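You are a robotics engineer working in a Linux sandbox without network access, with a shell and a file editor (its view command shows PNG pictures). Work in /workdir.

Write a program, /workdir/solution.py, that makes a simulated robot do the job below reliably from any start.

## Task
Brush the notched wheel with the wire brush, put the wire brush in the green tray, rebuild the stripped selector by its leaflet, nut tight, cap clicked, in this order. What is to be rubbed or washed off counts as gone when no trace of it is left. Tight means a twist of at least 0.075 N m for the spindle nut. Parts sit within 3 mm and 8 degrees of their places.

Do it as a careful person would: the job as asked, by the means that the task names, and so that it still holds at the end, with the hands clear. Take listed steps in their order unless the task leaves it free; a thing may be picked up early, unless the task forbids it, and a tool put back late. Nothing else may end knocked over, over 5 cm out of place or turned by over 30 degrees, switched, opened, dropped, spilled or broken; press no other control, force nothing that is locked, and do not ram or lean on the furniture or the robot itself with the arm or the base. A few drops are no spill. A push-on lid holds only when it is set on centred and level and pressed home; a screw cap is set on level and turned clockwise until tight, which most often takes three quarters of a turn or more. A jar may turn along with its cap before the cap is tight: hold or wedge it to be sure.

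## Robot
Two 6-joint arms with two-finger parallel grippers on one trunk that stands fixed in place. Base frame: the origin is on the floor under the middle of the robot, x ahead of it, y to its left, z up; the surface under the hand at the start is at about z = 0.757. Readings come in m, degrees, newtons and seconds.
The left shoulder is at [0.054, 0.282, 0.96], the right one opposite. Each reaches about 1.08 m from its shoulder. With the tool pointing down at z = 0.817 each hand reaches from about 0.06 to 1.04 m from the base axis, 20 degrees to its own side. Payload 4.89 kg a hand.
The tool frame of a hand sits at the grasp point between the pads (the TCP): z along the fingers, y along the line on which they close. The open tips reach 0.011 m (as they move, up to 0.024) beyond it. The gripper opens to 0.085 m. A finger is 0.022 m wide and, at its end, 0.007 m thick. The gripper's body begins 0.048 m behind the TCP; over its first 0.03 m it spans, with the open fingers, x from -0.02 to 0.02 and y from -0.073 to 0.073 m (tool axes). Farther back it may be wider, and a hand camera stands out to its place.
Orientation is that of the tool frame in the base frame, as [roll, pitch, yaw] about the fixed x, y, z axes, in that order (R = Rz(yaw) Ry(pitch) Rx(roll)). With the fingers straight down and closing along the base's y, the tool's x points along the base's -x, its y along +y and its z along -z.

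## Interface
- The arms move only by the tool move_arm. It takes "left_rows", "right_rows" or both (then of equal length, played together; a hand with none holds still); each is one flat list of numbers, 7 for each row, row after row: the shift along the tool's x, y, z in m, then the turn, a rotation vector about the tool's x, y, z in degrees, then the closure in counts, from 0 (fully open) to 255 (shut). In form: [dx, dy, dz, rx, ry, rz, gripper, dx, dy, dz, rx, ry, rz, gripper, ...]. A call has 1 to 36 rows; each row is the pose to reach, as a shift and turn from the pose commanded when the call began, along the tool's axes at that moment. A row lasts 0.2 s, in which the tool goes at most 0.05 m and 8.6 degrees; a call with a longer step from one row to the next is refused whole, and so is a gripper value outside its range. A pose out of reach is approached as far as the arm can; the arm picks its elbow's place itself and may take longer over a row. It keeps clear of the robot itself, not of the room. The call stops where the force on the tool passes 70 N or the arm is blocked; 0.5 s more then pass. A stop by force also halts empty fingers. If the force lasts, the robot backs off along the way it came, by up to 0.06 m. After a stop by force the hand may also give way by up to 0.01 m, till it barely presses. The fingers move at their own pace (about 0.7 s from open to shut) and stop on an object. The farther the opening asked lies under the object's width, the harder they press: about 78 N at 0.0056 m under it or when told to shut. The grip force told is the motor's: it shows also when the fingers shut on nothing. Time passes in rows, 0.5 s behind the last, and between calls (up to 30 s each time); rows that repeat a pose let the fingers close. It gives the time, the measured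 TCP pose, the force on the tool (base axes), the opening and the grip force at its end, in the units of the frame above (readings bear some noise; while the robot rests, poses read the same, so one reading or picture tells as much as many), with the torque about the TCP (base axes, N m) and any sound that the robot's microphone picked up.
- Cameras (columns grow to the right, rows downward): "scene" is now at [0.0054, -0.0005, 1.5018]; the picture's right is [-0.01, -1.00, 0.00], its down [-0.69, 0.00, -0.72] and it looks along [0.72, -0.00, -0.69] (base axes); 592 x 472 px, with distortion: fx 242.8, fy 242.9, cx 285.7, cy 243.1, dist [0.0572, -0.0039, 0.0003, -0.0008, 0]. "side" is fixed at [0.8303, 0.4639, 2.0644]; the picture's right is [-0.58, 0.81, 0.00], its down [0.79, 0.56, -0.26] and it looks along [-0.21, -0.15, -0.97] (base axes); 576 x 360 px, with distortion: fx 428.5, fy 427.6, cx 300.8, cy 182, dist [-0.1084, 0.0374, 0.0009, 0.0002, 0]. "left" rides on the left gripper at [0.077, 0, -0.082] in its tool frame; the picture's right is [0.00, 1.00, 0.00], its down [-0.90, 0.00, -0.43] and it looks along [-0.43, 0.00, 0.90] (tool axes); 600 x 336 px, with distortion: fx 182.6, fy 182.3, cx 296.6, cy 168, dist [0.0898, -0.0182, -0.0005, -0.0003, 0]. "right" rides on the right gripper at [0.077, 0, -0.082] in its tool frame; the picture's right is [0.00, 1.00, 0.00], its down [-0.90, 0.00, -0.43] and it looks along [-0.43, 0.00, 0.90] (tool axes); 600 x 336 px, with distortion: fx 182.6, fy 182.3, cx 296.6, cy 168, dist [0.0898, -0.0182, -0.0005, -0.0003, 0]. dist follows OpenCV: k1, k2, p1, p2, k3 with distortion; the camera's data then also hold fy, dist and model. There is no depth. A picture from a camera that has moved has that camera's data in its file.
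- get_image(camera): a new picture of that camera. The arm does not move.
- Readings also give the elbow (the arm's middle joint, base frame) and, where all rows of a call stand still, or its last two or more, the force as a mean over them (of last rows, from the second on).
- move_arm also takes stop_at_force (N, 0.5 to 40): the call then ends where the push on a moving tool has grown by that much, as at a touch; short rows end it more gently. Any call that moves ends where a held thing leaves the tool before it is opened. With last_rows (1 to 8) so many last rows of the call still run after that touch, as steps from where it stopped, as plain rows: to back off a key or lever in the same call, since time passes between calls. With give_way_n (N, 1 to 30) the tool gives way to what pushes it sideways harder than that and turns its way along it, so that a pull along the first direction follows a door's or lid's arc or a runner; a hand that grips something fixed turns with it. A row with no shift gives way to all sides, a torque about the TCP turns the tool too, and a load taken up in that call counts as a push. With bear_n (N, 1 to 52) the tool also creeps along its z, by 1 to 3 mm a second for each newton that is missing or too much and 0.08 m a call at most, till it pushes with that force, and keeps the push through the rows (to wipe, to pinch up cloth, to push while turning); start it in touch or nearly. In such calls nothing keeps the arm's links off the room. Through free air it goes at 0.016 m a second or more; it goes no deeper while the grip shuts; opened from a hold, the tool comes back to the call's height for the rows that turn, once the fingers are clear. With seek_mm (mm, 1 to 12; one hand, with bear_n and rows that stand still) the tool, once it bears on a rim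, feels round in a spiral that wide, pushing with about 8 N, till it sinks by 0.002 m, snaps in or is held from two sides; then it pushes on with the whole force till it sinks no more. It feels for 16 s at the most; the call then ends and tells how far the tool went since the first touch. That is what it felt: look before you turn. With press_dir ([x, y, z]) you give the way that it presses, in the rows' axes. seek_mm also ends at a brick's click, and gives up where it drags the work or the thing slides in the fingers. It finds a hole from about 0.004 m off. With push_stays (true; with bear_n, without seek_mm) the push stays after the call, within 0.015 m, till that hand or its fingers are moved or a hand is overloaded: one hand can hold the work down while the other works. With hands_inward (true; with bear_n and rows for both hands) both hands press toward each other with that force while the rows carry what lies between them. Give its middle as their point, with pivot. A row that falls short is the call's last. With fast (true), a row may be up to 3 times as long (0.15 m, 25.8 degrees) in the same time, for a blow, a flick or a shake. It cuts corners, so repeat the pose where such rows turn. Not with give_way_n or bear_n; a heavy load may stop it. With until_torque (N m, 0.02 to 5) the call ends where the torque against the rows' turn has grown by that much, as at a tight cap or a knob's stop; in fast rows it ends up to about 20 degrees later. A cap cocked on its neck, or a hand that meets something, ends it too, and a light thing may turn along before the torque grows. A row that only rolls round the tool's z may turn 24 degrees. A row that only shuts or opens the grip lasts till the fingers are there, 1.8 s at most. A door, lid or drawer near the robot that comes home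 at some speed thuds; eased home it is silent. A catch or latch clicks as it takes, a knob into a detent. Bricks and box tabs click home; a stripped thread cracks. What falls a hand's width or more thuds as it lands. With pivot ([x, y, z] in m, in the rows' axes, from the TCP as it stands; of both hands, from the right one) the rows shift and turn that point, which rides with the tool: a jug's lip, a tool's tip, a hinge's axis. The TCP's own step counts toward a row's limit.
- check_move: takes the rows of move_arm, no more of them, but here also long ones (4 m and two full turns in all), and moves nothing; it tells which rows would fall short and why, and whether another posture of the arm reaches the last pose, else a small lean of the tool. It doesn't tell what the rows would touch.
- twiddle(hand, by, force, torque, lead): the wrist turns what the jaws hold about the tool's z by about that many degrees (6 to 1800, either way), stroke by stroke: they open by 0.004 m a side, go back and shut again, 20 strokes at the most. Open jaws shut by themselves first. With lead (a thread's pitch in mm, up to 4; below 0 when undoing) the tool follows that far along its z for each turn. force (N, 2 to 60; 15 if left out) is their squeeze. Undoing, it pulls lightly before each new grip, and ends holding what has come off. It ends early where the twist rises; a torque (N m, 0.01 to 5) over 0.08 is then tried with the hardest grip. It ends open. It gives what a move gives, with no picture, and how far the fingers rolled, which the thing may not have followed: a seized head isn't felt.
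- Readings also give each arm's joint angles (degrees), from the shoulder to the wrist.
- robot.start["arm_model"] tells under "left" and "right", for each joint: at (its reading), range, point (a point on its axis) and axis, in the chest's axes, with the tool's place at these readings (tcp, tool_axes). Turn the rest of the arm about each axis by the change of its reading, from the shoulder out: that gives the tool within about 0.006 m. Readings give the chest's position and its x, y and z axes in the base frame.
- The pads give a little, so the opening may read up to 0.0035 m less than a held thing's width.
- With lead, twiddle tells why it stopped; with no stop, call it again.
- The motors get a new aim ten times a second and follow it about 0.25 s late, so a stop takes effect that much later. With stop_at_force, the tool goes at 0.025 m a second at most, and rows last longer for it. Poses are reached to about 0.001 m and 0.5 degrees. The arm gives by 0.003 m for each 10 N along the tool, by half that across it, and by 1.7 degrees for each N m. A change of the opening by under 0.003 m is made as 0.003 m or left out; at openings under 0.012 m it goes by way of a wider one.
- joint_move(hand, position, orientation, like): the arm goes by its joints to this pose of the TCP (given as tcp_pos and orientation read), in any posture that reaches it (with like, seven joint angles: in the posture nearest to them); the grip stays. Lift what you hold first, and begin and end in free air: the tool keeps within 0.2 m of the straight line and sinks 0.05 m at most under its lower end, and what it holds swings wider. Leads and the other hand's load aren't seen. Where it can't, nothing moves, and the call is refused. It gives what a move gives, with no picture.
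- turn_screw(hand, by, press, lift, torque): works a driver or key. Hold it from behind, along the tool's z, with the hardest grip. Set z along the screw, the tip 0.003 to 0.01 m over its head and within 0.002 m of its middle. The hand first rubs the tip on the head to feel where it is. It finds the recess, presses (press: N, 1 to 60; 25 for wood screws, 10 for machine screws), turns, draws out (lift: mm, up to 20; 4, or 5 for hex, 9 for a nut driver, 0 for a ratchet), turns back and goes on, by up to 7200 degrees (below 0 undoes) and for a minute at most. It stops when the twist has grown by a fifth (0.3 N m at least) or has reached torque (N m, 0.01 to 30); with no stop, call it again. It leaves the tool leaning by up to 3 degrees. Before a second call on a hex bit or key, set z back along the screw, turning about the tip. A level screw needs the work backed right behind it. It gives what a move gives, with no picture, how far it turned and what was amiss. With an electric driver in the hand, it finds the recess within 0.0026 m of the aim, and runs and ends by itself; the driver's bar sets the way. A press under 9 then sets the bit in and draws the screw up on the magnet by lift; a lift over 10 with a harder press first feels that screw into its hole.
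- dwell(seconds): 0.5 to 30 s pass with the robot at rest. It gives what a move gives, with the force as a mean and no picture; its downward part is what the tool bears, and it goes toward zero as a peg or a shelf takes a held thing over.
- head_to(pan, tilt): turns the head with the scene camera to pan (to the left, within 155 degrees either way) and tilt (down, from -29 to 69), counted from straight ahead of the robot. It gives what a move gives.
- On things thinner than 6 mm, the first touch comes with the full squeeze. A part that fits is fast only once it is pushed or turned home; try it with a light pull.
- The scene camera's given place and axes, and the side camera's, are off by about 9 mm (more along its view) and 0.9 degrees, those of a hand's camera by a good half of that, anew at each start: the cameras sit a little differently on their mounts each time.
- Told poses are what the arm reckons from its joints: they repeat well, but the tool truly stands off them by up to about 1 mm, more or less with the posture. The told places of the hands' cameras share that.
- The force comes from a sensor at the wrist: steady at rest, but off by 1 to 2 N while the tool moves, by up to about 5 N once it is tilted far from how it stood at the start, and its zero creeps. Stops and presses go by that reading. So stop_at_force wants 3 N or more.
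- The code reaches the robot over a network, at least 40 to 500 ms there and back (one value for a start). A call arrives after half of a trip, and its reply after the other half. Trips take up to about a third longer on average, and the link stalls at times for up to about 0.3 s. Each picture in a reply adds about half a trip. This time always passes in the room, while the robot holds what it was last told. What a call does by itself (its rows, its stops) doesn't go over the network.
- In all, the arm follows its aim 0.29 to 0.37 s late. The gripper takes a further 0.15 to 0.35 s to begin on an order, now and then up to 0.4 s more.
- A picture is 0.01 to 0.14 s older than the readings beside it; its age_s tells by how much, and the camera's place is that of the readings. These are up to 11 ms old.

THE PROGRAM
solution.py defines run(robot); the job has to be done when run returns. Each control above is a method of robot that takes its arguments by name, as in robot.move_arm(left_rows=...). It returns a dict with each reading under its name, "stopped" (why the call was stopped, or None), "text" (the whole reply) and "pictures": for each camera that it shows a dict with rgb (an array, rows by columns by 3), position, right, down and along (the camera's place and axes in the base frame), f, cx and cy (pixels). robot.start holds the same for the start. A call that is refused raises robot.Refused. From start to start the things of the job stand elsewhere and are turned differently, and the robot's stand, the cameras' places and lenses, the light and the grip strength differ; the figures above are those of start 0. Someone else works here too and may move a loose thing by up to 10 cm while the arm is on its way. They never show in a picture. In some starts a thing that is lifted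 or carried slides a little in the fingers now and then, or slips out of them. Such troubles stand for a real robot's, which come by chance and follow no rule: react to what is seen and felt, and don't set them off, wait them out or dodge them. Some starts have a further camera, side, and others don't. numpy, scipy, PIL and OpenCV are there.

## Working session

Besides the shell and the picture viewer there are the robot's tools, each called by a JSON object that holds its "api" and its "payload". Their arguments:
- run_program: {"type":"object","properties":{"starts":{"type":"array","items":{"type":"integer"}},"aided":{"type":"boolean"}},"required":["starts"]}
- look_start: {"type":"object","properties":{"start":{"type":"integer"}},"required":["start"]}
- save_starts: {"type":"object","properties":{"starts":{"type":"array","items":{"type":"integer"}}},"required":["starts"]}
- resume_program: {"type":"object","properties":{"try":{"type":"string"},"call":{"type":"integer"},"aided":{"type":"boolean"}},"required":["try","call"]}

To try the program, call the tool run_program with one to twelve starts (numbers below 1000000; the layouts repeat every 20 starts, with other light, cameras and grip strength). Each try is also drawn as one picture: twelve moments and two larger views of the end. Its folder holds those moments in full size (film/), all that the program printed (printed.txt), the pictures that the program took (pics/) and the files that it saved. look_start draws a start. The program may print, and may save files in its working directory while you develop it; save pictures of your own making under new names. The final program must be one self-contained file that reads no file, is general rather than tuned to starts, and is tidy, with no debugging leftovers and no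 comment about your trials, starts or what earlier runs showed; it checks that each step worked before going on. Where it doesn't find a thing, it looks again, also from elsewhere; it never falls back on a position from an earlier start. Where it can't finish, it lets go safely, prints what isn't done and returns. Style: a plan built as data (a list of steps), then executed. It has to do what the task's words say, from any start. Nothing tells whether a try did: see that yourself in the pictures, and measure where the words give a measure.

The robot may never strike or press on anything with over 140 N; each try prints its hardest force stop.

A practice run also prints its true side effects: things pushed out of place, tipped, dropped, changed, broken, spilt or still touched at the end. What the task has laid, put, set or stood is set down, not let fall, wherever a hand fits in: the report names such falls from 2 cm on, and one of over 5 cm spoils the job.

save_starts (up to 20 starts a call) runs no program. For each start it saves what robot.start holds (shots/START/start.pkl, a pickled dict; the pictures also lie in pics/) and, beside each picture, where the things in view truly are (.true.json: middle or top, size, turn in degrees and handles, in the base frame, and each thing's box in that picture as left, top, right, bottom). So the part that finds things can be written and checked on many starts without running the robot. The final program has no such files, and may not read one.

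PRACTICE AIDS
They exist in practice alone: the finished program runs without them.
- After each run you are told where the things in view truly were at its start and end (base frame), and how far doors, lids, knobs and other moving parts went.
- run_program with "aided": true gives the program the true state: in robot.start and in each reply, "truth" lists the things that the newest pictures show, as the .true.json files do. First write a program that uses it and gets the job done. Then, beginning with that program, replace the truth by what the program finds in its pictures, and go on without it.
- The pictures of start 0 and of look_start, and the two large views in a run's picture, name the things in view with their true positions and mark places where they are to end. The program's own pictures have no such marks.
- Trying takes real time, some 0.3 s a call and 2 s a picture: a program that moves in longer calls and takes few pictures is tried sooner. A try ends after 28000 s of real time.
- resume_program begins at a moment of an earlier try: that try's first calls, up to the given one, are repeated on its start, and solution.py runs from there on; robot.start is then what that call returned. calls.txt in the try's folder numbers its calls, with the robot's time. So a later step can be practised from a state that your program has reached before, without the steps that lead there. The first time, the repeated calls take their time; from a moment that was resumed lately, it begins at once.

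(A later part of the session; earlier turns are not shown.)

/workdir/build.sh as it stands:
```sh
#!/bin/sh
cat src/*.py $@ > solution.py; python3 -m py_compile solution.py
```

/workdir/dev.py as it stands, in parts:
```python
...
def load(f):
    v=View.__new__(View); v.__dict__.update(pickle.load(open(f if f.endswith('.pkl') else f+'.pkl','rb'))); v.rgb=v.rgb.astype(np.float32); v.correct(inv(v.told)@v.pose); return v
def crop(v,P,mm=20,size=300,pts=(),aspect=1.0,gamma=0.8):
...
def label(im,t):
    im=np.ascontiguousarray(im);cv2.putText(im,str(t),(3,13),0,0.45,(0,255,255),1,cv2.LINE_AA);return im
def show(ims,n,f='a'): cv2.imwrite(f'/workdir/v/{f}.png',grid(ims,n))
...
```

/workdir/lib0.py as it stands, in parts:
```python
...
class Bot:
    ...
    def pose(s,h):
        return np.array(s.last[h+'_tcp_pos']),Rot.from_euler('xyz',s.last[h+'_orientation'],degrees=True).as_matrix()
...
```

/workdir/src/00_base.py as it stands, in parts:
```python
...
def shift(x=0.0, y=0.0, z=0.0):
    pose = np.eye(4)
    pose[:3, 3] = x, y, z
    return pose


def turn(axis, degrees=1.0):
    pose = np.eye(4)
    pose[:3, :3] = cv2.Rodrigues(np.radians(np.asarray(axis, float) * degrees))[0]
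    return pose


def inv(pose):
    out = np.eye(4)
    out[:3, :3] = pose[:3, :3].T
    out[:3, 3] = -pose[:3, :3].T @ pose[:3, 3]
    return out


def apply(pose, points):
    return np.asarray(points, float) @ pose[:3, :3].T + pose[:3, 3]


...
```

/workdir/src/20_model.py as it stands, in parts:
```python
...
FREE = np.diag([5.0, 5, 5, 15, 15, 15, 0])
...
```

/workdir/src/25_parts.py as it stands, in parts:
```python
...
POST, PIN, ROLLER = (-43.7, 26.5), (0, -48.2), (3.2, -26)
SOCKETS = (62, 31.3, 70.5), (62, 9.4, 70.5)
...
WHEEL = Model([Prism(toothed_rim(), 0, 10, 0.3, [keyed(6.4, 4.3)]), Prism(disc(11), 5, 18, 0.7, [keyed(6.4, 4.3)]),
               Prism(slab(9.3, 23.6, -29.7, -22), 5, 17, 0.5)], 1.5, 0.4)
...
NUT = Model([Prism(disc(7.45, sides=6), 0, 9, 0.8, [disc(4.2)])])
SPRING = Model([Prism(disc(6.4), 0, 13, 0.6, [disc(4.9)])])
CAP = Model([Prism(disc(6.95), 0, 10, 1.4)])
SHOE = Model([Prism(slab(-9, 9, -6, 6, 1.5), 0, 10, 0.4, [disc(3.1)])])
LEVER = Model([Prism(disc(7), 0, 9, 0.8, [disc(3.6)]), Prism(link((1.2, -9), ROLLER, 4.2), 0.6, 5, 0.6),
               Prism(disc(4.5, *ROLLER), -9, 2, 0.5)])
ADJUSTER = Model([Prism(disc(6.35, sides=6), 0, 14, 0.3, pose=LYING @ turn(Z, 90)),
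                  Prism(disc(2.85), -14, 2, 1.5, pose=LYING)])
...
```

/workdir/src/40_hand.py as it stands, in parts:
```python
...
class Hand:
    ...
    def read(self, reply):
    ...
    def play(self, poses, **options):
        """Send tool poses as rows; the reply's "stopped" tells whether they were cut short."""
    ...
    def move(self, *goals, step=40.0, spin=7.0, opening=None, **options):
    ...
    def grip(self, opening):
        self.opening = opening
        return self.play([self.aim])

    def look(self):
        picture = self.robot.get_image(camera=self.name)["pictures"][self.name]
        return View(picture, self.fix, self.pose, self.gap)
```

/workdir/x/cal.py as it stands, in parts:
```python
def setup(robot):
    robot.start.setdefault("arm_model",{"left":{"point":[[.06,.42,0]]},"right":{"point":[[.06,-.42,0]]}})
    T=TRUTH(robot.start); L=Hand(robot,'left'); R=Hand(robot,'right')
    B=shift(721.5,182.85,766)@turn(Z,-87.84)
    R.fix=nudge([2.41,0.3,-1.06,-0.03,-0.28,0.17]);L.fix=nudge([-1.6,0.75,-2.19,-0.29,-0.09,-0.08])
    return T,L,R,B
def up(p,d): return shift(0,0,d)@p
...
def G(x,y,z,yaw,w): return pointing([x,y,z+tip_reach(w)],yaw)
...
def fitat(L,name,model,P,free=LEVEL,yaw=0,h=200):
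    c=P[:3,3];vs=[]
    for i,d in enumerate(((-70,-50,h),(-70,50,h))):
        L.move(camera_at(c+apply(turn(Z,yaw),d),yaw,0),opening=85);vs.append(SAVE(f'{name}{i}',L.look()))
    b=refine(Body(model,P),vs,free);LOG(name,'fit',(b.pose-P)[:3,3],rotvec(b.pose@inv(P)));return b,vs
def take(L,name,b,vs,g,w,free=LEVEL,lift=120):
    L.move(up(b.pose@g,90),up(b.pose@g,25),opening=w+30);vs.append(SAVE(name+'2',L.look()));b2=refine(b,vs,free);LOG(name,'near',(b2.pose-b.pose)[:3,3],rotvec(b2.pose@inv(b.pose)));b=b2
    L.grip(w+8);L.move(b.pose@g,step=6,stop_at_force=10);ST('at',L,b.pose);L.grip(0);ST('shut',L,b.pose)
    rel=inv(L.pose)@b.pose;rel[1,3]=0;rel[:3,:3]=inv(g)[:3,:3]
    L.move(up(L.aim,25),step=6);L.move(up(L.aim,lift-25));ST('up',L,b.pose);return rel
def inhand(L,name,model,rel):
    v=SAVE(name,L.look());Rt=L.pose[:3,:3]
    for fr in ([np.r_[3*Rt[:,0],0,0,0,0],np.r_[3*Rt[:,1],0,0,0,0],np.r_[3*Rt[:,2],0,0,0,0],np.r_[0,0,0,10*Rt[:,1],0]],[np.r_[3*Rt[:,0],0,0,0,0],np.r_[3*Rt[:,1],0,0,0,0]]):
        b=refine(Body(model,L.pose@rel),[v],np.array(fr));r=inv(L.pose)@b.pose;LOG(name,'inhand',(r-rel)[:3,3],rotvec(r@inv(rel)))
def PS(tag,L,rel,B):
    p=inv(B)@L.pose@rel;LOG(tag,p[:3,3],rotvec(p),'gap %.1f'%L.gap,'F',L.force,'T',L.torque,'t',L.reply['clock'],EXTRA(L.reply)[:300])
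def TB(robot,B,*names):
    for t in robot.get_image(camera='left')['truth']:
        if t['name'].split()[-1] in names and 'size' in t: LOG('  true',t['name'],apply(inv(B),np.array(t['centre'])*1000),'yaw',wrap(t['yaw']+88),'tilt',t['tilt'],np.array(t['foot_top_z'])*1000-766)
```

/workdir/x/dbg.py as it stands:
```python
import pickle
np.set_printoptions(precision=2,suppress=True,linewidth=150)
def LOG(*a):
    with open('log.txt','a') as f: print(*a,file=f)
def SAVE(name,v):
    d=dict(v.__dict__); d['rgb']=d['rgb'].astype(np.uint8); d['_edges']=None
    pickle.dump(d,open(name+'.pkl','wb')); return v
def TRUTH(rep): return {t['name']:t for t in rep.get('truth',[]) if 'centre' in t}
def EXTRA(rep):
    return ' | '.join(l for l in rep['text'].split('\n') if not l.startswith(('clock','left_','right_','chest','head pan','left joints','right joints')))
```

{"api": "run_program", "payload": {"starts": [0], "aided": true}}

```text
start 0: the program ran to its end; ended at 74 s after 53 calls; force stops 0; side effects: gs spindle is still touched; picture: runs/015_start0/film.png
truly, at the start (base frame, m): wire brush middle [0.933, -0.044, 0.772], turned 99.0 degrees; notched wheel middle [0.73, 0.054, 0.783], turned 92.0 degrees; green tray top [0.682, -0.328, 0.761], turned -81.0 degrees; shift arm middle [0.591, 0.217, 0.776], turned 29.0 degrees; selector spindle middle [0.74, -0.026, 0.799], turned -88.0 degrees; lever spring middle [0.659, 0.444, 0.773], turned 132.0 degrees; detent lever middle [0.75, 0.412, 0.772], turned -177.0 degrees; brass shoe middle [0.598, 0.114, 0.771], turned 14.0 degrees; cable adjuster middle [0.63, -0.026, 0.772], turned 2.0 degrees; cable adjuster middle [0.632, -0.09, 0.772], turned 2.0 degrees; spindle nut middle [0.658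, 0.345, 0.771], turned 174.0 degrees; black pivot cap middle [0.731, 0.367, 0.771], turned 23.0 degrees; selector housing middle [0.723, 0.183, 0.811], turned -88.0 degrees; selector parts board middle [0.677, 0.171, 0.771], turned -88.0 degrees; green tray middle [0.682, -0.328, 0.764], turned -81.0 degrees; selector wheel middle [0.936, 0.402, 0.803], turned to 0.0 degrees (shut -36.0, open 36.0)
truly, at the end (base frame, m): wire brush middle [0.933, -0.044, 0.772], turned 99.0 degrees; notched wheel middle [0.73, 0.054, 0.783], turned 92.0 degrees; green tray top [0.682, -0.328, 0.761], turned -81.0 degrees; shift arm middle [0.7, 0.183, 0.801], turned -88.0 degrees; selector spindle middle [0.722, 0.183, 0.824], turned -89.0 degrees; lever spring middle [0.659, 0.444, 0.773], turned 132.0 degrees; detent lever middle [0.75, 0.412, 0.772], turned -177.0 degrees; brass shoe middle [0.598, 0.114, 0.771], turned 14.0 degrees; cable adjuster middle [0.63, -0.026, 0.772], turned 2.0 degrees; cable adjuster middle [0.632, -0.09, 0.772], turned 2.0 degrees; spindle nut middle [0.658, 0.345, 0.771], turned 174.0 degrees; black pivot cap middle [0.731, 0.367, 0.771], turned 23.0 degrees; selector housing middle [0.723, 0.183, 0.811], turned -88.0 degrees; selector parts board middle [0.677, 0.171, 0.771], turned -88.0 degrees; green tray middle [0.682, -0.328, 0.764], turned -81.0 degrees; domed hub cap middle [1.004, 0.093, 0.795], turned -88.0 degrees
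truly, parts that move: selector wheel turns from -36 (shut) to 36 (open) degrees: 0 at the start, 0 to 0 on the way, 0 at the end
```

```bash
cd /workdir && cat > sh.py <<'E'
from dev import *
d=sorted(glob.glob('runs/'+sys.argv[1]+'*'))[-1]
ims=[]
for n in sys.argv[2:]:
    v=load(f'{d}/{n}'); ims.append(label(crop(v,apply(v.tool,[0,0,30]),50,380),n))
show(ims,4)
E
cat runs/015_start0/log.txt; python3 sh.py 015 arm3 arm4 sp3 sp4
```

```text
[[599.6 599.7 599.  599.2 598.7 598.8 598.7 597.8 597.7 597.6]
 [200.5 200.6 200.6 200.5 201.  201.  201.1 201.6 201.8 202.3]
 [950.1 949.4 949.5 949.4 949.  949.2 949.1 948.4 948.4 948.4]]
arm fit [ 0.44 -0.56  0.  ] [0.   0.   0.23]
arm near [-0.08  0.15  0.  ] [ 0.    0.   -0.07]
at [  0.82 -41.66  25.8 ] gap 20.3 sq 0 F [ 0.4 -0.3  0.8] T [0.04 0.05 0.01] t 26.0 
shut [  0.82 -41.66  25.8 ] gap 12.1 sq 78 F [ 0.2 -0.3  0.7] T [0.03 0.02 0.01] t 27.5 
up [  0.77 -41.75  86.2 ] gap 12.1 sq 78 F [ 0.5  0.  -0.4] T [-0.02  0.05 -0.02] t 30.2 
arm3 inhand [-1.76  0.39  1.01] [ 0.   -2.19 -0.  ]
arm3 inhand [0.05 0.31 0.  ] [ 0.  0. -0.]
floor [ -0.   -36.1   25.05] [0.1  0.2  0.04] gap 12.1 F [ 0.1 -0.1  0.3] T [0.   0.01 0.  ] t 37.5 stopped in row 5 (left hand): the force on the tool changed by as much as was asked; the commanded pose now lies on the row's line, as far along as the tool got
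in [ 0.02  1.18 26.07] [ 0.    0.1  -0.06] gap 12.1 F [ 0.3  0.  -0.3] T [-0.03  0.07  0.  ] t 43.2 stopped in row 21 (left hand): the force on the tool changed by as much as was asked; the commanded pose now lies on the row's line, as far along as the tool got
down [ 0.08  0.13 25.15] [ 0.1   0.1  -0.06] gap 12.1 F [-0.1 -0.3  0.8] T [ 0.04 -0.01  0.  ] t 46.2 stopped in row 5 (left hand): the force on the tool changed by as much as was asked; the commanded pose now lies on the row's line, as far along as the tool got
  true shift arm [ -0.96 -21.48  35.  ] yaw 0.0 tilt 0 [25. 44.]
sp fit [ 0.22 -1.42  0.  ] [  0.     0.   -16.11]
sp near [0.07 0.06 0.  ] [0.   0.   7.31]
at [ 0.1  -0.48 69.3 ] gap 16.0 sq 0 F [ 0.4 -0.4  0.4] T [0.05 0.05 0.01] t 61.5 
shut [-0.01 -0.39 69.5 ] gap 7.9 sq 77 F [0.6 0.  0.8] T [0.09 0.07 0.01] t 63.0 
up [  0.08  -0.28 169.2 ] gap 7.9 sq 78 F [ 0.3  0.2 -0.5] T [-0.04  0.04 -0.02] t 65.9 
sp3 inhand [1.41 0.43 1.32] [-0.    3.15 -0.  ]
sp3 inhand [-0.42  0.47 -0.  ] [ 0. -0. -0.]
in [ 0.39 -0.2  24.9 ] [-0.3  -0.2  -0.16] gap 7.9 F [0.9 0.  0.9] T [-0.01  0.07  0.  ] t 73.7 stopped in row 23 (left hand): the force on the tool changed by as much as was asked; the commanded pose now lies on the row's line, as far along as the tool got
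  true shift arm [ -0.96 -21.48  35.  ] yaw 0.0 tilt 0 [25. 44.]
  true selector spindle [-0.13  0.51 58.  ] yaw -1.0 tilt 1 [25. 91.]
```

View /workdir/v/a.png

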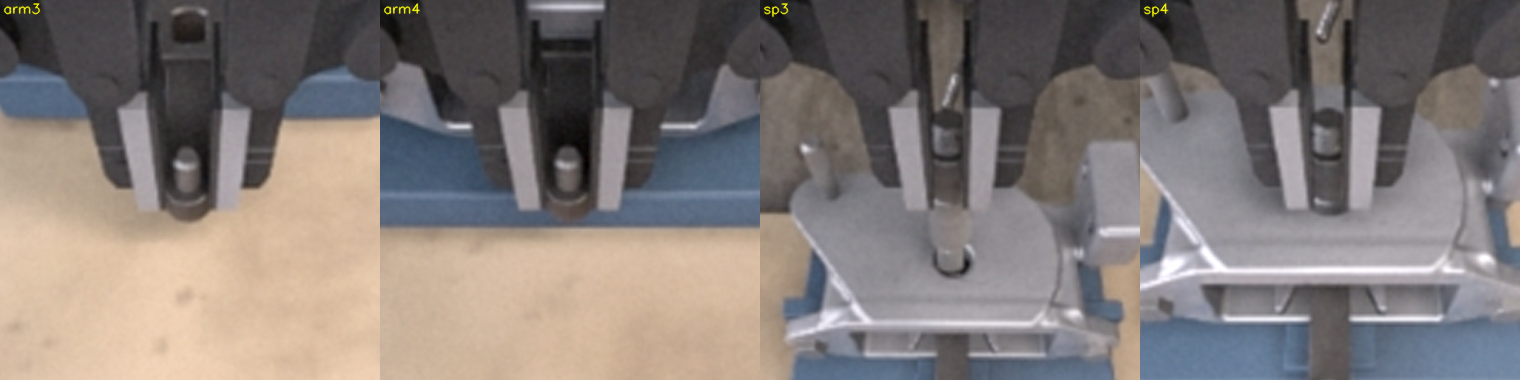

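```bash
cd /workdir && cat > x/e7.py <<'E'
def run(robot):
    T,L,R,B=setup(robot);L.opening=0
    def at(x,y,z,a=0): return B@shift(x,y,z)@turn(Z,a)@inv(rel)
    rel=inv(turn(Z,90)@G(0,0,45,0,8.2))
    L.play([L.aim]*3,bear_n=10,seek_mm=2);PS('seek',L,rel,B)
    L.grip(20);L.move(up(L.aim,60),step=15);TB(robot,B,'arm','spindle')
    b,vs=fitat(L,'wh',WHEEL,shift(730,53,774)@turn(Z,92),yaw=0,h=210)
    g=G(0,0,11,-18,22);rel=take(L,'wh',b,vs,g,22,lift=110)
    L.move(at(0,0,118),at(0,0,94));inhand(L,'wh3',WHEEL,rel)
    L.move(at(0,0,58),step=2,stop_at_force=5);PS('in',L,rel,B);SAVE('wh4',L.look())
    if (inv(B)@L.pose@rel)[2,3]>67: L.play([L.aim]*3,bear_n=10,seek_mm=3);PS('seek',L,rel,B)
    L.grip(30);L.move(up(L.aim,30),step=15);L.grip(60);TB(robot,B,'arm','spindle','wheel');SAVE('wh5',L.look());L.move(up(L.aim,50))
    b,vs=fitat(L,'nut',NUT,shift(658,345,766)@turn(Z,174),yaw=0,h=200)
    g=G(0,0,2,180,13);rel=take(L,'nut',b,vs,g,13,lift=110)
    L.move(at(0,0,110,-90),at(0,0,95,-90));inhand(L,'nut3',NUT,rel)
    L.move(at(0,0,78,-90),step=1.5,stop_at_force=4);PS('on',L,rel,B);TB(robot,B,'nut');SAVE('nut4',L.look())
    for i in range(3):
        L.read(robot.twiddle(hand='left',by=1080,force=15,torque=0.1,lead=1.25));L.aim=L.pose;PS('tw',L,rel,B);LOG(EXTRA(L.reply),L.reply['stopped'],[k for k in L.reply if not k.startswith(('left','right'))]);TB(robot,B,'nut','wheel','arm');SAVE(f'nut{5+i}',L.look())
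        if L.reply['stopped']: break
E
./build.sh x/dbg.py x/cal.py x/e7.py
```

```text
(no output)
```

{"api": "resume_program", "payload": {"try": "015_start0", "call": 53, "aided": true}}

```text
start 0: the program ran to its end; ended at 312 s after 51 calls; force stops 0; side effects: none; picture: runs/016_start0/film.png
truly, at the start (base frame, m): wire brush middle [0.933, -0.044, 0.772], turned 99.0 degrees; notched wheel middle [0.73, 0.054, 0.783], turned 92.0 degrees; green tray top [0.682, -0.328, 0.761], turned -81.0 degrees; shift arm middle [0.591, 0.217, 0.776], turned 29.0 degrees; selector spindle middle [0.74, -0.026, 0.799], turned -88.0 degrees; lever spring middle [0.659, 0.444, 0.773], turned 132.0 degrees; detent lever middle [0.75, 0.412, 0.772], turned -177.0 degrees; brass shoe middle [0.598, 0.114, 0.771], turned 14.0 degrees; cable adjuster middle [0.63, -0.026, 0.772], turned 2.0 degrees; cable adjuster middle [0.632, -0.09, 0.772], turned 2.0 degrees; spindle nut middle [0.658, 0.345, 0.771], turned 174.0 degrees; black pivot cap middle [0.731, 0.367, 0.771], turned 23.0 degrees; selector housing middle [0.723, 0.183, 0.811], turned -88.0 degrees; selector parts board middle [0.677, 0.171, 0.771], turned -88.0 degrees; green tray middle [0.682, -0.328, 0.764], turned -81.0 degrees; selector wheel middle [0.936, 0.402, 0.803], turned to 0.0 degrees (shut -36.0, open 36.0)
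truly, at the end (base frame, m): wire brush middle [0.933, -0.044, 0.772], turned 99.0 degrees; notched wheel middle [0.722, 0.183, 0.841], turned -99.0 degrees; green tray top [0.682, -0.328, 0.761], turned -81.0 degrees; shift arm middle [0.7, 0.184, 0.801], turned -91.0 degrees; selector spindle middle [0.722, 0.183, 0.824], turned -95.0 degrees; lever spring middle [0.659, 0.444, 0.773], turned 132.0 degrees; detent lever middle [0.75, 0.412, 0.772], turned -177.0 degrees; brass shoe middle [0.598, 0.114, 0.771], turned 14.0 degrees; cable adjuster middle [0.63, -0.025, 0.772], turned 2.0 degrees; cable adjuster middle [0.632, -0.09, 0.772], turned 2.0 degrees; spindle nut middle [0.722, 0.183, 0.854], turned 148.0 degrees; black pivot cap middle [0.731, 0.367, 0.771], turned 23.0 degrees; selector housing middle [0.723, 0.183, 0.811], turned -88.0 degrees; selector parts board middle [0.677, 0.172, 0.771], turned -88.0 degrees; green tray middle [0.682, -0.328, 0.764], turned -81.0 degrees; domed hub cap middle [1.004, 0.093, 0.795], turned -88.0 degrees
truly, parts that move: selector wheel turns from -36 (shut) to 36 (open) degrees: 0 at the start, 0 to 0 on the way, 0 at the end; roller lever turns from 0 (shut) to 18 (open) degrees: 0 at the start, 0 to 0 on the way, 0 at the end
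```

```bash
cd /workdir; cat runs/016_start0/log.txt; python3 sh.py 016 wh3 wh5 nut4 nut5
```

```text
seek [-0.15  0.3  24.67] [-0.5   0.11 -1.16] gap 7.9 F [-4.5  2.6  6.9] T [0.15 0.17 0.01] t 91.5 the left tool went since the first touch: [0.0006, -0.0001, 0.0]
  true shift arm [ -0.96 -21.48  35.  ] yaw 0.0 tilt 0 [25. 44.]
  true selector spindle [-0.13  0.51 58.  ] yaw -1.0 tilt 0 [25. 91.]
wh fit [-0.09 -0.19  0.  ] [0.   0.   0.39]
wh near [-0.02 -0.08  0.  ] [ 0.    0.   -0.18]
at [-0.73  0.03 35.1 ] gap 30.1 sq 0 F [0.1 0.1 1.1] T [-0.02  0.01  0.01] t 108.0 
shut [-0.63  0.12 34.9 ] gap 22.0 sq 78 F [-0.3  0.2  0.2] T [ 0.01 -0.03  0.01] t 109.8 
up [ -0.62   0.22 144.8 ] gap 22.0 sq 78 F [ 0.2 -0.5 -2.9] T [ 0.06  0.01 -0.01] t 112.9 
wh3 inhand [1.41 0.06 0.48] [ 0.    0.06 -0.  ]
wh3 inhand [1.65 0.14 0.  ] [-0.  0.  0.]
in [-0.26  0.53 65.61] [-0.1   0.03 -0.06] gap 21.6 F [ 0.2 -0.2 -2. ] T [0.03 0.   0.01] t 124.3 stopped in row 18 (left hand): the force on the tool changed by as much as was asked; the commanded pose now lies on the row's line, as far along as the tool got
  true notched wheel [-0.13  0.51 75.  ] yaw -2.0 tilt 0 [65. 84.]
  true shift arm [ -0.96 -21.48  35.  ] yaw 0.0 tilt 0 [25. 44.]
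  true selector spindle [-0.13  0.51 58.  ] yaw -1.0 tilt 0 [25. 91.]
nut fit [ 1.07 -0.47  0.  ] [0.   0.   0.37]
nut near [-0.13  0.04  0.  ] [0.   0.   0.15]
at [-0.63 -0.39 26.6 ] gap 21.2 sq 0 F [0.2 0.3 0. ] T [-0.05  0.03  0.  ] t 141.6 
shut [-0.72 -0.5  26.7 ] gap 12.8 sq 78 F [ 0.1 -0.2  0.2] T [0.03 0.01 0.01] t 143.1 
up [ -0.63  -0.39 136.  ] gap 12.8 sq 78 F [ 0.7 -0.2 -0.5] T [ 0.04  0.08 -0.01] t 146.2 
nut3 inhand [ 0.08 -0.09 -0.61] [ 0.   -5.53  0.  ]
nut3 inhand [-0.1   0.05  0.  ] [-0.  0.  0.]
on [ 0.25  0.37 90.9 ] [  0.08   0.24 -89.96] gap 12.8 F [0.6 0.3 0.9] T [-0.01  0.04  0.01] t 150.3 stopped in row 5 (left hand): the force on the tool changed by as much as was asked; the commanded pose now lies on the row's line, as far along as the tool got
  true spindle nut [-0.13  0.51 95.  ] yaw -90.0 tilt 0 [ 91. 100.]
tw [-0.79  1.28 88.1 ] [ -0.11  -0.35 109.74] gap 20.0 F [0.3 0.1 0.5] T [-0.01  0.04  0.01] t 214.2 fingers rolled: 1060.0 | strokes: 7
fingers rolled: 1060.0 | strokes: 7 None ['stopped', 'text', 'clock', 'chest position', 'chest axes', 'head pan, tilt', 'fingers rolled', 'strokes', 'truth', 'pictures']
  true notched wheel [-0.13  0.51 75.  ] yaw -11.0 tilt 0 [65. 84.]
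  true shift arm [ -1.96 -21.44  35.  ] yaw -3.0 tilt 0 [25. 44.]
  true spindle nut [-0.13  0.51 92.  ] yaw -68.0 tilt 0 [87. 96.]
tw [-0.69  0.82 86.31] [  0.39   0.15 109.64] gap 20.0 F [0.1 0.2 0.4] T [-0.02  0.01  0.  ] t 276.0 fingers rolled: 900.0 | strokes: 6
fingers rolled: 900.0 | strokes: 6 None ['stopped', 'text', 'clock', 'chest position', 'chest axes', 'head pan, tilt', 'fingers rolled', 'strokes', 'truth', 'pictures']
  true notched wheel [-0.13  0.51 75.  ] yaw -11.0 tilt 0 [65. 84.]
  true shift arm [ -1.96 -21.44  35.  ] yaw -3.0 tilt 0 [25. 44.]
  true spindle nut [-0.13  0.51 89.  ] yaw 113.0 tilt 0 [84. 93.]
tw [ 0.47  0.64 86.1 ] [ -0.18   0.82 -75.76] gap 20.9 F [ 0.  -0.2  0.5] T [ 0.04 -0.01 -0.01] t 311.1 fingers rolled: 237.0 | strokes: 4 | stopped: the twist at the wrist rose to the torque asked for
fingers rolled: 237.0 | strokes: 4 | stopped: the twist at the wrist rose to the torque asked for the twist at the wrist rose to the torque asked for ['stopped', 'text', 'clock', 'chest position', 'chest axes', 'head pan, tilt', 'fingers rolled', 'strokes', 'truth', 'pictures']
  true notched wheel [-0.13  0.51 75.  ] yaw -11.0 tilt 0 [65. 84.]
  true shift arm [ -1.96 -21.44  35.  ] yaw -3.0 tilt 0 [25. 44.]
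  true spindle nut [-0.13  0.51 88.  ] yaw -124.0 tilt 0 [83. 92.]
```

View /workdir/v/a.png

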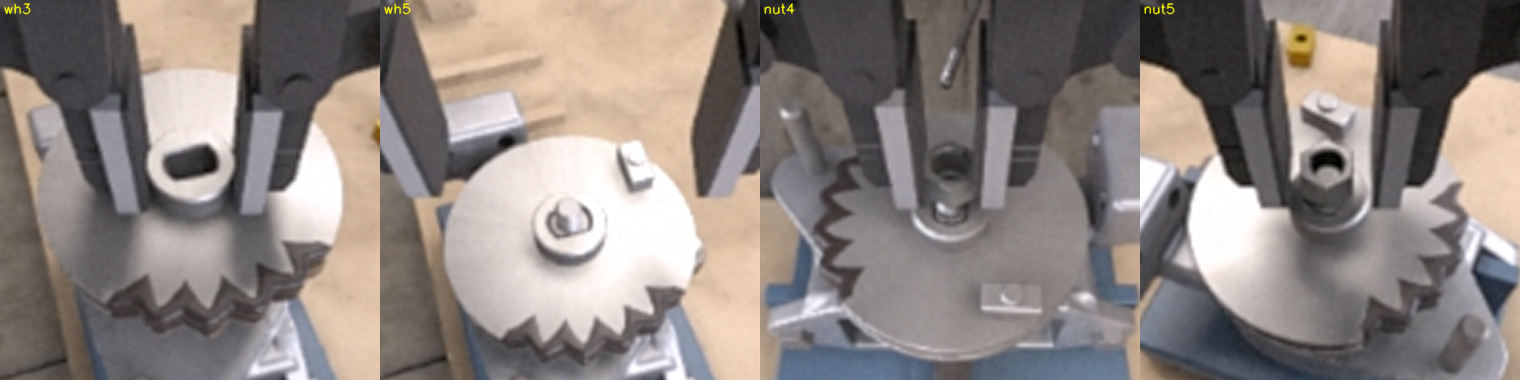

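```bash
cd /workdir
tail -2 runs/016_start0/calls.txt; cat > x/e8.py <<'E'
def run(robot):
    T,L,R,B=setup(robot);L.opening=21
    def at(x,y,z,a=0): return B@shift(x,y,z)@turn(Z,a)@inv(rel)
    rel=inv(G(0,0,11.5,-18,22))
    L.move(up(L.aim,20),at(0,0.4,95,-11),opening=30);L.move(at(0,0.4,65.5,-11),step=6,stop_at_force=8);L.grip(20.5);PS('held',L,rel,B);L.move(at(0,0.4,65.5,-1),spin=2);PS('turned',L,rel,B);L.grip(30);L.move(up(L.aim,60),step=15);TB(robot,B,'nut','wheel','arm','spindle')
    b,vs=fitat(L,'sp',SPRING,shift(659,444,766),yaw=0,h=200)
    g=G(-3,0,5,0,13);rel=take(L,'sp',b,vs,g,13,lift=110)
    L.move(at(*POST,110,-31),at(*POST,94,-31));inhand(L,'sp3',SPRING,rel)
    L.move(at(*POST,58,-31),step=2,stop_at_force=4);PS('in',L,rel,B)
    L.grip(20);L.move(up(L.aim,35),step=15);L.grip(60);TB(robot,B,'spring');SAVE('sp5',L.look());L.move(up(L.aim,50))
    P=shift(750,412,772)@turn(Z,-177)@turn(X,-18)@shift(*-LEVER.middle)@shift(0,0,-1)
    b,vs=fitat(L,'lv',LEVER,P,FREE,yaw=0,h=170)
    g=G(0,0,1.5,90+7,14);rel=take(L,'lv',b,vs,g,14,FREE,lift=120)
    L.move(at(*POST,115,-6),at(*POST,94,-6));inhand(L,'lv3',LEVER,rel)
    L.move(at(*POST,70,-6),step=2,stop_at_force=4);PS('in',L,rel,B);TB(robot,B,'lever')
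    if (inv(B)@L.pose@rel)[2,3]>80: L.play([L.aim]*3,bear_n=8,seek_mm=3);PS('seek',L,rel,B)
    L.move(L.aim@turn(Z,-6),spin=2);PS('swung',L,rel,B)
    L.grip(22);L.move(up(L.aim,35),step=15);L.grip(60);TB(robot,B,'lever','wheel');SAVE('lv5',L.look());L.move(up(L.aim,50))
    b,vs=fitat(L,'cap',CAP,shift(731,367,766),yaw=0,h=200)
    g=G(0,0,2,0,14);rel=take(L,'cap',b,vs,g,14,lift=110)
    L.move(at(*POST,110,90),at(*POST,94,90));inhand(L,'cap3',CAP,rel)
    L.move(at(*POST,80,90),step=1.5,stop_at_force=4);PS('on',L,rel,B);TB(robot,B,'cap')
    for f in (8,16,30):
        L.play([L.aim]*6,bear_n=f);PS('press',L,rel,B);TB(robot,B,'cap');LOG([k for k in L.reply if not k.startswith(('left','right'))])
        if 'click' in L.reply['text']: break
    L.grip(22);L.move(up(L.aim,25),step=15);L.grip(60);TB(robot,B,'lever','wheel','cap','spring');SAVE('cap5',L.look());L.move(up(L.aim,50))
    b,vs=fitat(L,'sh',SHOE,shift(598,114,766)@turn(Z,14),yaw=0,h=210)
    g=G(0,-6,2,90,18);rel=take(L,'sh',b,vs,g,18,lift=110)
    L.move(at(*PIN,110),at(*PIN,48),step=15);inhand(L,'sh3',SHOE,rel)
    L.move(at(*PIN,30),step=1.5,stop_at_force=4);PS('on',L,rel,B);TB(robot,B,'shoe','arm')
    if (inv(B)@L.pose@rel)[2,3]>37: L.play([L.aim]*3,bear_n=8,seek_mm=3);PS('seek',L,rel,B)
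    L.grip(26);L.move(up(L.aim,70),step=15);L.grip(60);TB(robot,B,'shoe','arm');SAVE('sh5',L.look());L.move(up(L.aim,20))
    for k,p in enumerate(((630,-25.5),(632,-90))):
        b,vs=fitat(L,f'ad{k}',ADJUSTER,shift(*p,771.5)@turn(Z,-88),yaw=0,h=210)
        g=G(13.5,0,-3.5,180,12.7);rel=take(L,f'ad{k}',b,vs,g,12.7,lift=90)
        _,y,z=SOCKETS[k]
        def ad(x,dz=0): return B@shift(x,y,z+dz)@turn(X,30)@inv(rel)
        L.move(ad(100,30),ad(80));inhand(L,f'ad{k}3',ADJUSTER,rel)
        L.move(ad(58),step=1.5,stop_at_force=5);PS('in',L,rel,B);TB(robot,B,'adjuster');SAVE(f'ad{k}4',L.look())
        if (inv(B)@L.pose@rel)[0,3]>65: L.play([L.aim]*3,bear_n=8,seek_mm=3,press_dir=[-1,0,0]);PS('seek',L,rel,B)
        if (inv(B)@L.pose@rel)[0,3]>65: return
        L.grip(18);L.move(L.aim@shift(0,0,-40),step=10);L.grip(60);TB(robot,B,'adjuster','housing');SAVE(f'ad{k}5',L.look())
E
./build.sh x/dbg.py x/cal.py x/e8.py
```

```text
103 311.2 s get_image
104 311.5 s get_image
```

{"api": "resume_program", "payload": {"try": "016_start0", "call": 104, "aided": true}}

```text
start 0: the program ran to its end; ended at 510 s after 141 calls; force stops 0; side effects: none; picture: runs/017_start0/film.png
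truly, at the start (base frame, m): wire brush middle [0.933, -0.044, 0.772], turned 99.0 degrees; notched wheel middle [0.73, 0.054, 0.783], turned 92.0 degrees; green tray top [0.682, -0.328, 0.761], turned -81.0 degrees; shift arm middle [0.591, 0.217, 0.776], turned 29.0 degrees; selector spindle middle [0.74, -0.026, 0.799], turned -88.0 degrees; lever spring middle [0.659, 0.444, 0.773], turned 132.0 degrees; detent lever middle [0.75, 0.412, 0.772], turned -177.0 degrees; brass shoe middle [0.598, 0.114, 0.771], turned 14.0 degrees; cable adjuster middle [0.63, -0.026, 0.772], turned 2.0 degrees; cable adjuster middle [0.632, -0.09, 0.772], turned 2.0 degrees; spindle nut middle [0.658, 0.345, 0.771], turned 174.0 degrees; black pivot cap middle [0.731, 0.367, 0.771], turned 23.0 degrees; selector housing middle [0.723, 0.183, 0.811], turned -88.0 degrees; selector parts board middle [0.677, 0.171, 0.771], turned -88.0 degrees; green tray middle [0.682, -0.328, 0.764], turned -81.0 degrees; selector wheel middle [0.936, 0.402, 0.803], turned to 0.0 degrees (shut -36.0, open 36.0)
truly, at the end (base frame, m): wire brush middle [0.933, -0.044, 0.772], turned 99.0 degrees; notched wheel middle [0.722, 0.183, 0.841], turned -87.0 degrees; green tray top [0.682, -0.328, 0.761], turned -81.0 degrees; shift arm middle [0.7, 0.184, 0.801], turned -90.0 degrees; selector spindle middle [0.722, 0.183, 0.824], turned -92.0 degrees; lever spring middle [0.746, 0.229, 0.835], turned 16.0 degrees; detent lever middle [0.735, 0.228, 0.841], turned -92.0 degrees; brass shoe middle [0.674, 0.184, 0.805], turned -88.0 degrees; cable adjuster middle [0.755, 0.122, 0.836], turned 1.0 degrees; cable adjuster middle [0.63, -0.091, 0.772], turned 3.0 degrees; spindle nut middle [0.722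, 0.183, 0.854], turned 156.0 degrees; black pivot cap middle [0.747, 0.228, 0.856], turned 23.0 degrees; selector housing middle [0.723, 0.184, 0.811], turned -88.0 degrees; selector parts board middle [0.677, 0.172, 0.771], turned -88.0 degrees; green tray middle [0.682, -0.328, 0.764], turned -81.0 degrees; domed hub cap middle [1.004, 0.093, 0.795], turned -88.0 degrees
truly, parts that move: selector wheel turns from -36 (shut) to 36 (open) degrees: 0 at the start, 0 to 0 on the way, 0 at the end; roller lever turns from 0 (shut) to 18 (open) degrees: 0 at the start, 0 to 0 on the way, 0 at the end; lever roller turns from 0 (shut) to 360 (open) degrees: 0.1 at the start, 0.1 to 0.1 on the way, 0.1 at the end
```

```bash
cd /workdir; sed 's/(left hand): the force on the tool changed.*got/STOP/' runs/017_start0/log.txt | grep -v '^at\|^up'; ls runs/017_start0/ad*;  python3 sh.py 017 sp3 sp5 lv3 lv5 cap5 sh5 ad03 ad04
```

```text
held [ 0.14  0.08 65.02] [ -0.17  -0.14 -11.06] gap 22.0 F [ 0.4 -0.3  0.5] T [0.07 0.01 0.01] t 319.0 
turned [ 0.27  0.69 65.22] [ 0.16 -0.16 -0.96] gap 22.0 F [-0.2  0.2  0.2] T [-0.04  0.06  0.  ] t 321.0 
  true notched wheel [-0.13  0.51 75.  ] yaw 1.0 tilt 0 [65. 84.]
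  true shift arm [ -1.96 -21.44  35.  ] yaw -3.0 tilt 0 [25. 44.]
  true selector spindle [-0.13  0.51 58.  ] yaw -4.0 tilt 0 [25. 91.]
  true spindle nut [-0.13  0.51 88.  ] yaw -116.0 tilt 0 [83. 92.]
sp fit [ 0.41 -0.31  0.  ] [0.   0.   0.38]
sp near [-0.02  0.01  0.  ] [ 0.    0.   -2.85]
shut [-3.59  0.04 29.5 ] gap 13.1 sq 78 F [ 0.3 -0.5  0.4] T [0.05 0.02 0.  ] t 336.8 
sp3 inhand [-2.17 -0.47  4.72] [ 0.    0.81 -0.  ]
sp3 inhand [ 1.4  -0.81 -0.  ] [0. 0. 0.]
in [-44.41  26.64  61.99] [ -0.02   0.32 -31.06] gap 12.8 F [ 0.8 -0.2  0.3] T [0.01 0.09 0.02] t 348.9 stopped in row 18 STOP
  true lever spring [-45.19  26.22  69.  ] yaw 104.0 tilt 0 [62. 75.]
lv fit [ 1.21 -0.79  0.45] [-0.31 -1.59 -0.14]
lv near [-0.02 -0.   -0.04] [-0.75  0.58 -0.07]
shut [-0.15 -0.25 26.87] gap 14.0 sq 78 F [-0.2 -0.6  0.6] T [0.07 0.   0.03] t 370.5 
lv3 inhand [-0.14  0.89 -0.52] [ 0.   -2.89 -0.  ]
lv3 inhand [-0.31  0.87 -0.  ] [-0.  0. -0.]
in [-43.73  27.41  88.34] [ 0.22 -0.28 -5.66] gap 13.7 F [0.5 0.2 0.3] T [-0.01  0.07  0.01] t 379.3 stopped in row 6 STOP
  true detent lever [-45.61  15.23  89.  ] yaw -8.0 tilt 1 [79. 98.]
seek [-44.03  27.1   74.64] [ 0.18  0.31 -5.66] gap 13.7 F [0.5 0.  1.3] T [-0.01  0.07  0.01] t 382.4 the left tool went since the first touch: [-0.0001, -0.0003, -0.0132] | stopped in row 3 (left hand): it sank and bears again, or is held from two sides; the commanded pose is now the measured one
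swung [-44.07  27.19  74.74] [0.16 0.32 0.14] gap 13.7 F [0.7 0.1 0.2] T [-0.01  0.08  0.  ] t 384.0 
  true notched wheel [-0.13  0.51 75.  ] yaw 1.0 tilt 0 [65. 84.]
  true detent lever [-44.61  15.19  75.  ] yaw -3.0 tilt 3 [65. 85.]
cap fit [ 0.04 -0.81  0.  ] [ 0.    0.   -0.23]
cap near [-0.12  0.21  0.  ] [0. 0. 3.]
shut [ 0.59  0.07 27.  ] gap 14.0 sq 77 F [ 0.1 -0.1  0.1] T [0.04 0.03 0.02] t 399.7 
cap3 inhand [ 1.33  0.16 -1.63] [0.   8.81 0.  ]
cap3 inhand [-0.46  0.18  0.  ] [0. 0. 0.]
on [-43.95  26.69  88.2 ] [-0.08  0.08 90.24] gap 14.0 F [ 0.3 -0.1  0.1] T [ 0.02  0.04 -0.01] t 406.9 stopped in row 6 STOP
  true black pivot cap [-44.16  27.18  94.  ] yaw 111.0 tilt 0 [88. 99.]
press [-44.11  26.49  84.3 ] [-0.    0.16 90.24] gap 14.0 F [-1.1  0.3  6.5] T [ 0.07  0.16 -0.01] t 409.1 heard: snap
  true black pivot cap [-44.19  26.18  90.  ] yaw 111.0 tilt 0 [85. 95.]
['stopped', 'text', 'clock', 'chest position', 'chest axes', 'head pan, tilt', 'heard', 'truth', 'pictures']
press [-44.1   26.64  84.3 ] [ 0.08  0.08 90.14] gap 14.0 F [-3.3  1.1 14.5] T [ 0.02  0.21 -0.01] t 411.3 
  true black pivot cap [-44.19  26.18  90.  ] yaw 111.0 tilt 0 [85. 95.]
['stopped', 'text', 'clock', 'chest position', 'chest axes', 'head pan, tilt', 'truth', 'pictures']
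press [-44.    26.78  84.3 ] [ 0.16  0.   90.14] gap 14.0 F [-6.9  1.8 28.5] T [ 0.03  0.3  -0.02] t 413.5 
  true black pivot cap [-44.16  27.18  90.  ] yaw 111.0 tilt 0 [85. 95.]
['stopped', 'text', 'clock', 'chest position', 'chest axes', 'head pan, tilt', 'truth', 'pictures']
  true notched wheel [-0.13  0.51 75.  ] yaw 1.0 tilt 0 [65. 84.]
  true lever spring [-45.19  26.22  69.  ] yaw 104.0 tilt 0 [62. 75.]
  true detent lever [-44.61  15.19  75.  ] yaw -3.0 tilt 3 [65. 85.]
  true black pivot cap [-44.16  27.18  90.  ] yaw 111.0 tilt 0 [85. 95.]
sh fit [ 0.89 -0.07  0.  ] [0.   0.   0.57]
sh near [0.09 0.04 0.  ] [ 0.    0.   -0.07]
shut [ 0.85 -5.55 26.2 ] gap 18.0 sq 77 F [0.2 0.2 0.5] T [-0.03  0.02  0.  ] t 433.3 
sh3 inhand [ 2.23 -0.06 -3.31] [-0.    2.26 -0.  ]
sh3 inhand [-0.68  0.02 -0.  ] [ 0.  0. -0.]
on [  0.45 -47.96  43.31] [0.1  0.1  0.34] gap 18.0 F [-0.1  0.   0.6] T [ 0.01 -0.03  0.01] t 443.2 stopped in row 6 STOP
  true shift arm [ -1.92 -20.44  35.  ] yaw -3.0 tilt 1 [25. 45.]
  true brass shoe [  0.06 -47.54  49.  ] yaw 1.0 tilt 0 [44. 54.]
seek [ -1.73 -47.3   33.65] [0.5  0.1  0.34] gap 18.0 F [-0.4  0.6  2.1] T [-0.07  0.    0.02] t 448.4 the left tool went since the first touch: [0.0005, 0.0019, -0.0098] | stopped in row 3 (left hand): it sank and bears again, or is held from two sides; the commanded pose is now the measured one
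  true shift arm [ -0.92 -20.48  35.  ] yaw -2.0 tilt 1 [25. 45.]
  true brass shoe [ -1.94 -47.46  39.  ] yaw 1.0 tilt 1 [34. 44.]
ad0 fit [ 0.14 -0.63  0.  ] [0.   0.   0.96]
ad0 near [0.01 0.1  0.  ] [ 0.    0.   -0.66]
shut [13.77 -0.31 21.2 ] gap 12.4 sq 78 F [ 0.7 -0.1  0.7] T [0.02 0.1  0.  ] t 467.1 
ad03 inhand [-2.21 -0.02  2.7 ] [ 0.   -2.02  0.  ]
ad03 inhand [ 0.18 -0.08  0.  ] [0. 0. 0.]
in [61.71 32.06 70.76] [30.2   0.09  0.33] gap 12.4 F [ 0.2 -0.6  0.2] T [ 0.02  0.   -0.01] t 476.0 stopped in row 16 STOP
  true cable adjuster [61.07 31.22 70.  ] yaw 90.0 tilt 90 [63. 78.]
  true cable adjuster [269.28 -99.72   6.  ] yaw 90.0 tilt 90 [ 0. 11.]
  true cable adjuster [62.07 31.18 70.  ] yaw 89.0 tilt 94 [62. 78.]
  true cable adjuster [269.28 -99.72   6.  ] yaw 90.0 tilt 90 [ 0. 11.]
  true selector housing [-0.09  1.5  45.  ] yaw 0.0 tilt 0 [ 0. 90.]
ad1 fit [ 0.58 -1.2   0.  ] [0.   0.   1.46]
ad1 near [-0.02  0.11  0.  ] [ 0.    0.   -0.79]
shut [13.65  0.6  21.5 ] gap 12.8 sq 78 F [ 0.3 -0.1  0.8] T [0.01 0.01 0.01] t 495.7 
ad13 inhand [0. 0. 0.] [ 0.  0. -0.]
ad13 inhand [0. 0. 0.] [ 0.  0. -0.]
in [59.4   9.23 70.97] [30.1   0.18 -0.11] gap 0.0 F [ 0.4 -2.5  0.8] T [-0.06  0.15 -0.02] t 504.4 
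  true cable adjuster [62.07 31.18 70.  ] yaw 89.0 tilt 94 [62. 78.]
  true cable adjuster [ 270.21 -101.76    6.  ] yaw 91.0 tilt 90 [-3. 14.]
  true cable adjuster [62.07 31.18 70.  ] yaw 89.0 tilt 94 [62. 78.]
  true cable adjuster [ 270.21 -101.76    6.  ] yaw 91.0 tilt 90 [-3. 14.]
  true selector housing [-1.09  1.54 45.  ] yaw 0.0 tilt 0 [ 0. 90.]
runs/017_start0/ad00.pkl
runs/017_start0/ad01.pkl
runs/017_start0/ad02.pkl
runs/017_start0/ad03.pkl
runs/017_start0/ad04.pkl
runs/017_start0/ad05.pkl
runs/017_start0/ad10.pkl
runs/017_start0/ad11.pkl
runs/017_start0/ad12.pkl
runs/017_start0/ad13.pkl
runs/017_start0/ad14.pkl
runs/017_start0/ad15.pkl
```

View /workdir/v/a.png

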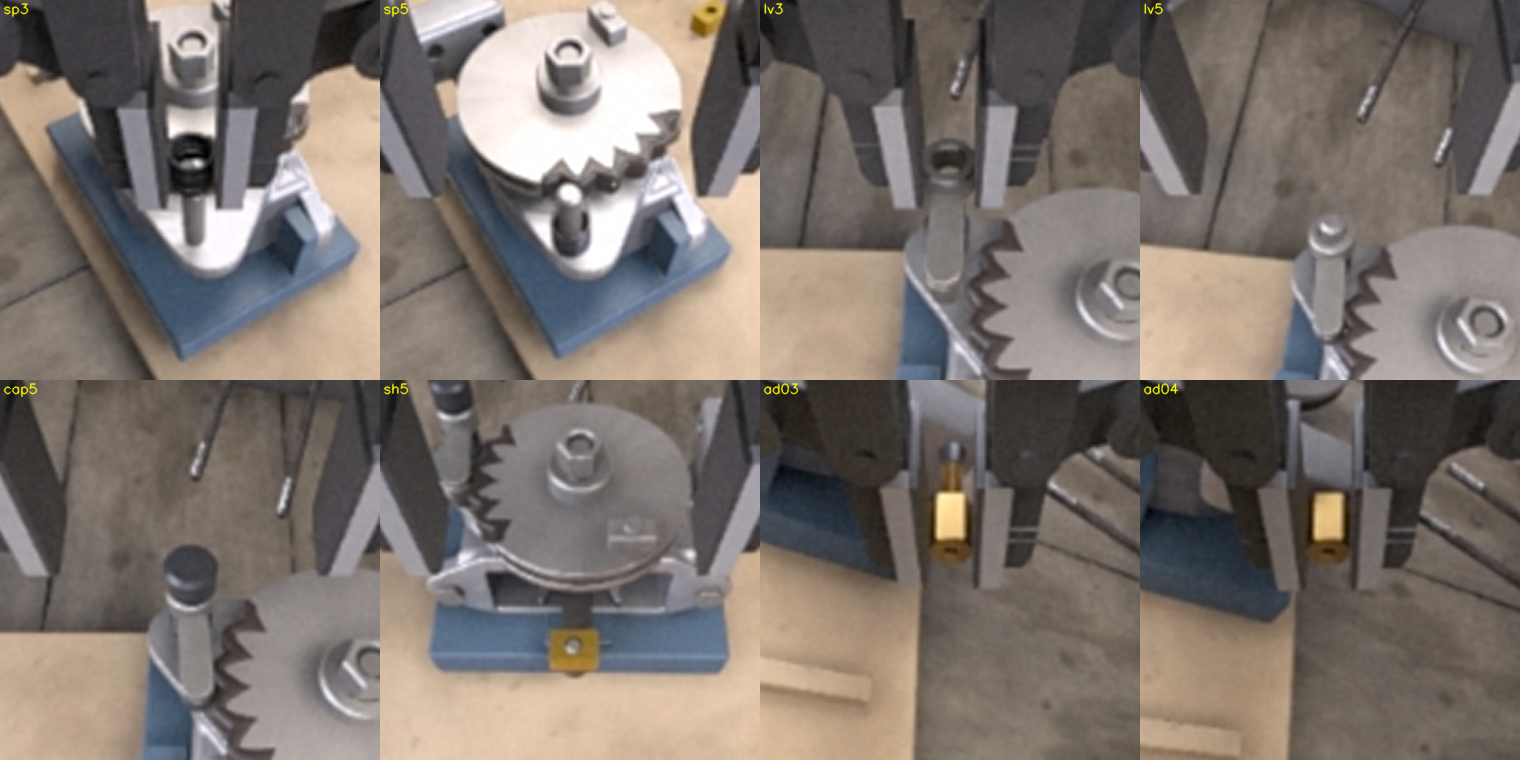

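```bash
cd /workdir && grep -A4 'ad1 near' runs/017_start0/log.txt; cat runs/017_start0/printed.txt | head
python3 sh.py 017 ad12 ad13 ad05 ad15
```

```text
ad1 near [-0.02  0.11  0.  ] [ 0.    0.   -0.79]
at [13.65  0.6  21.4 ] gap 20.9 sq 0 F [0.  0.  0.6] T [ 0.01 -0.01  0.01] t 494.1 
shut [13.65  0.6  21.5 ] gap 12.8 sq 78 F [ 0.3 -0.1  0.8] T [0.01 0.01 0.01] t 495.7 
up [ 13.65   0.5  111.5 ] gap 0.0 sq 62 F [ 0.4  0.7 -0.3] T [-0.09  0.05 -0.01] t 498.4 
ad13 inhand [0. 0. 0.] [ 0.  0. -0.]
```

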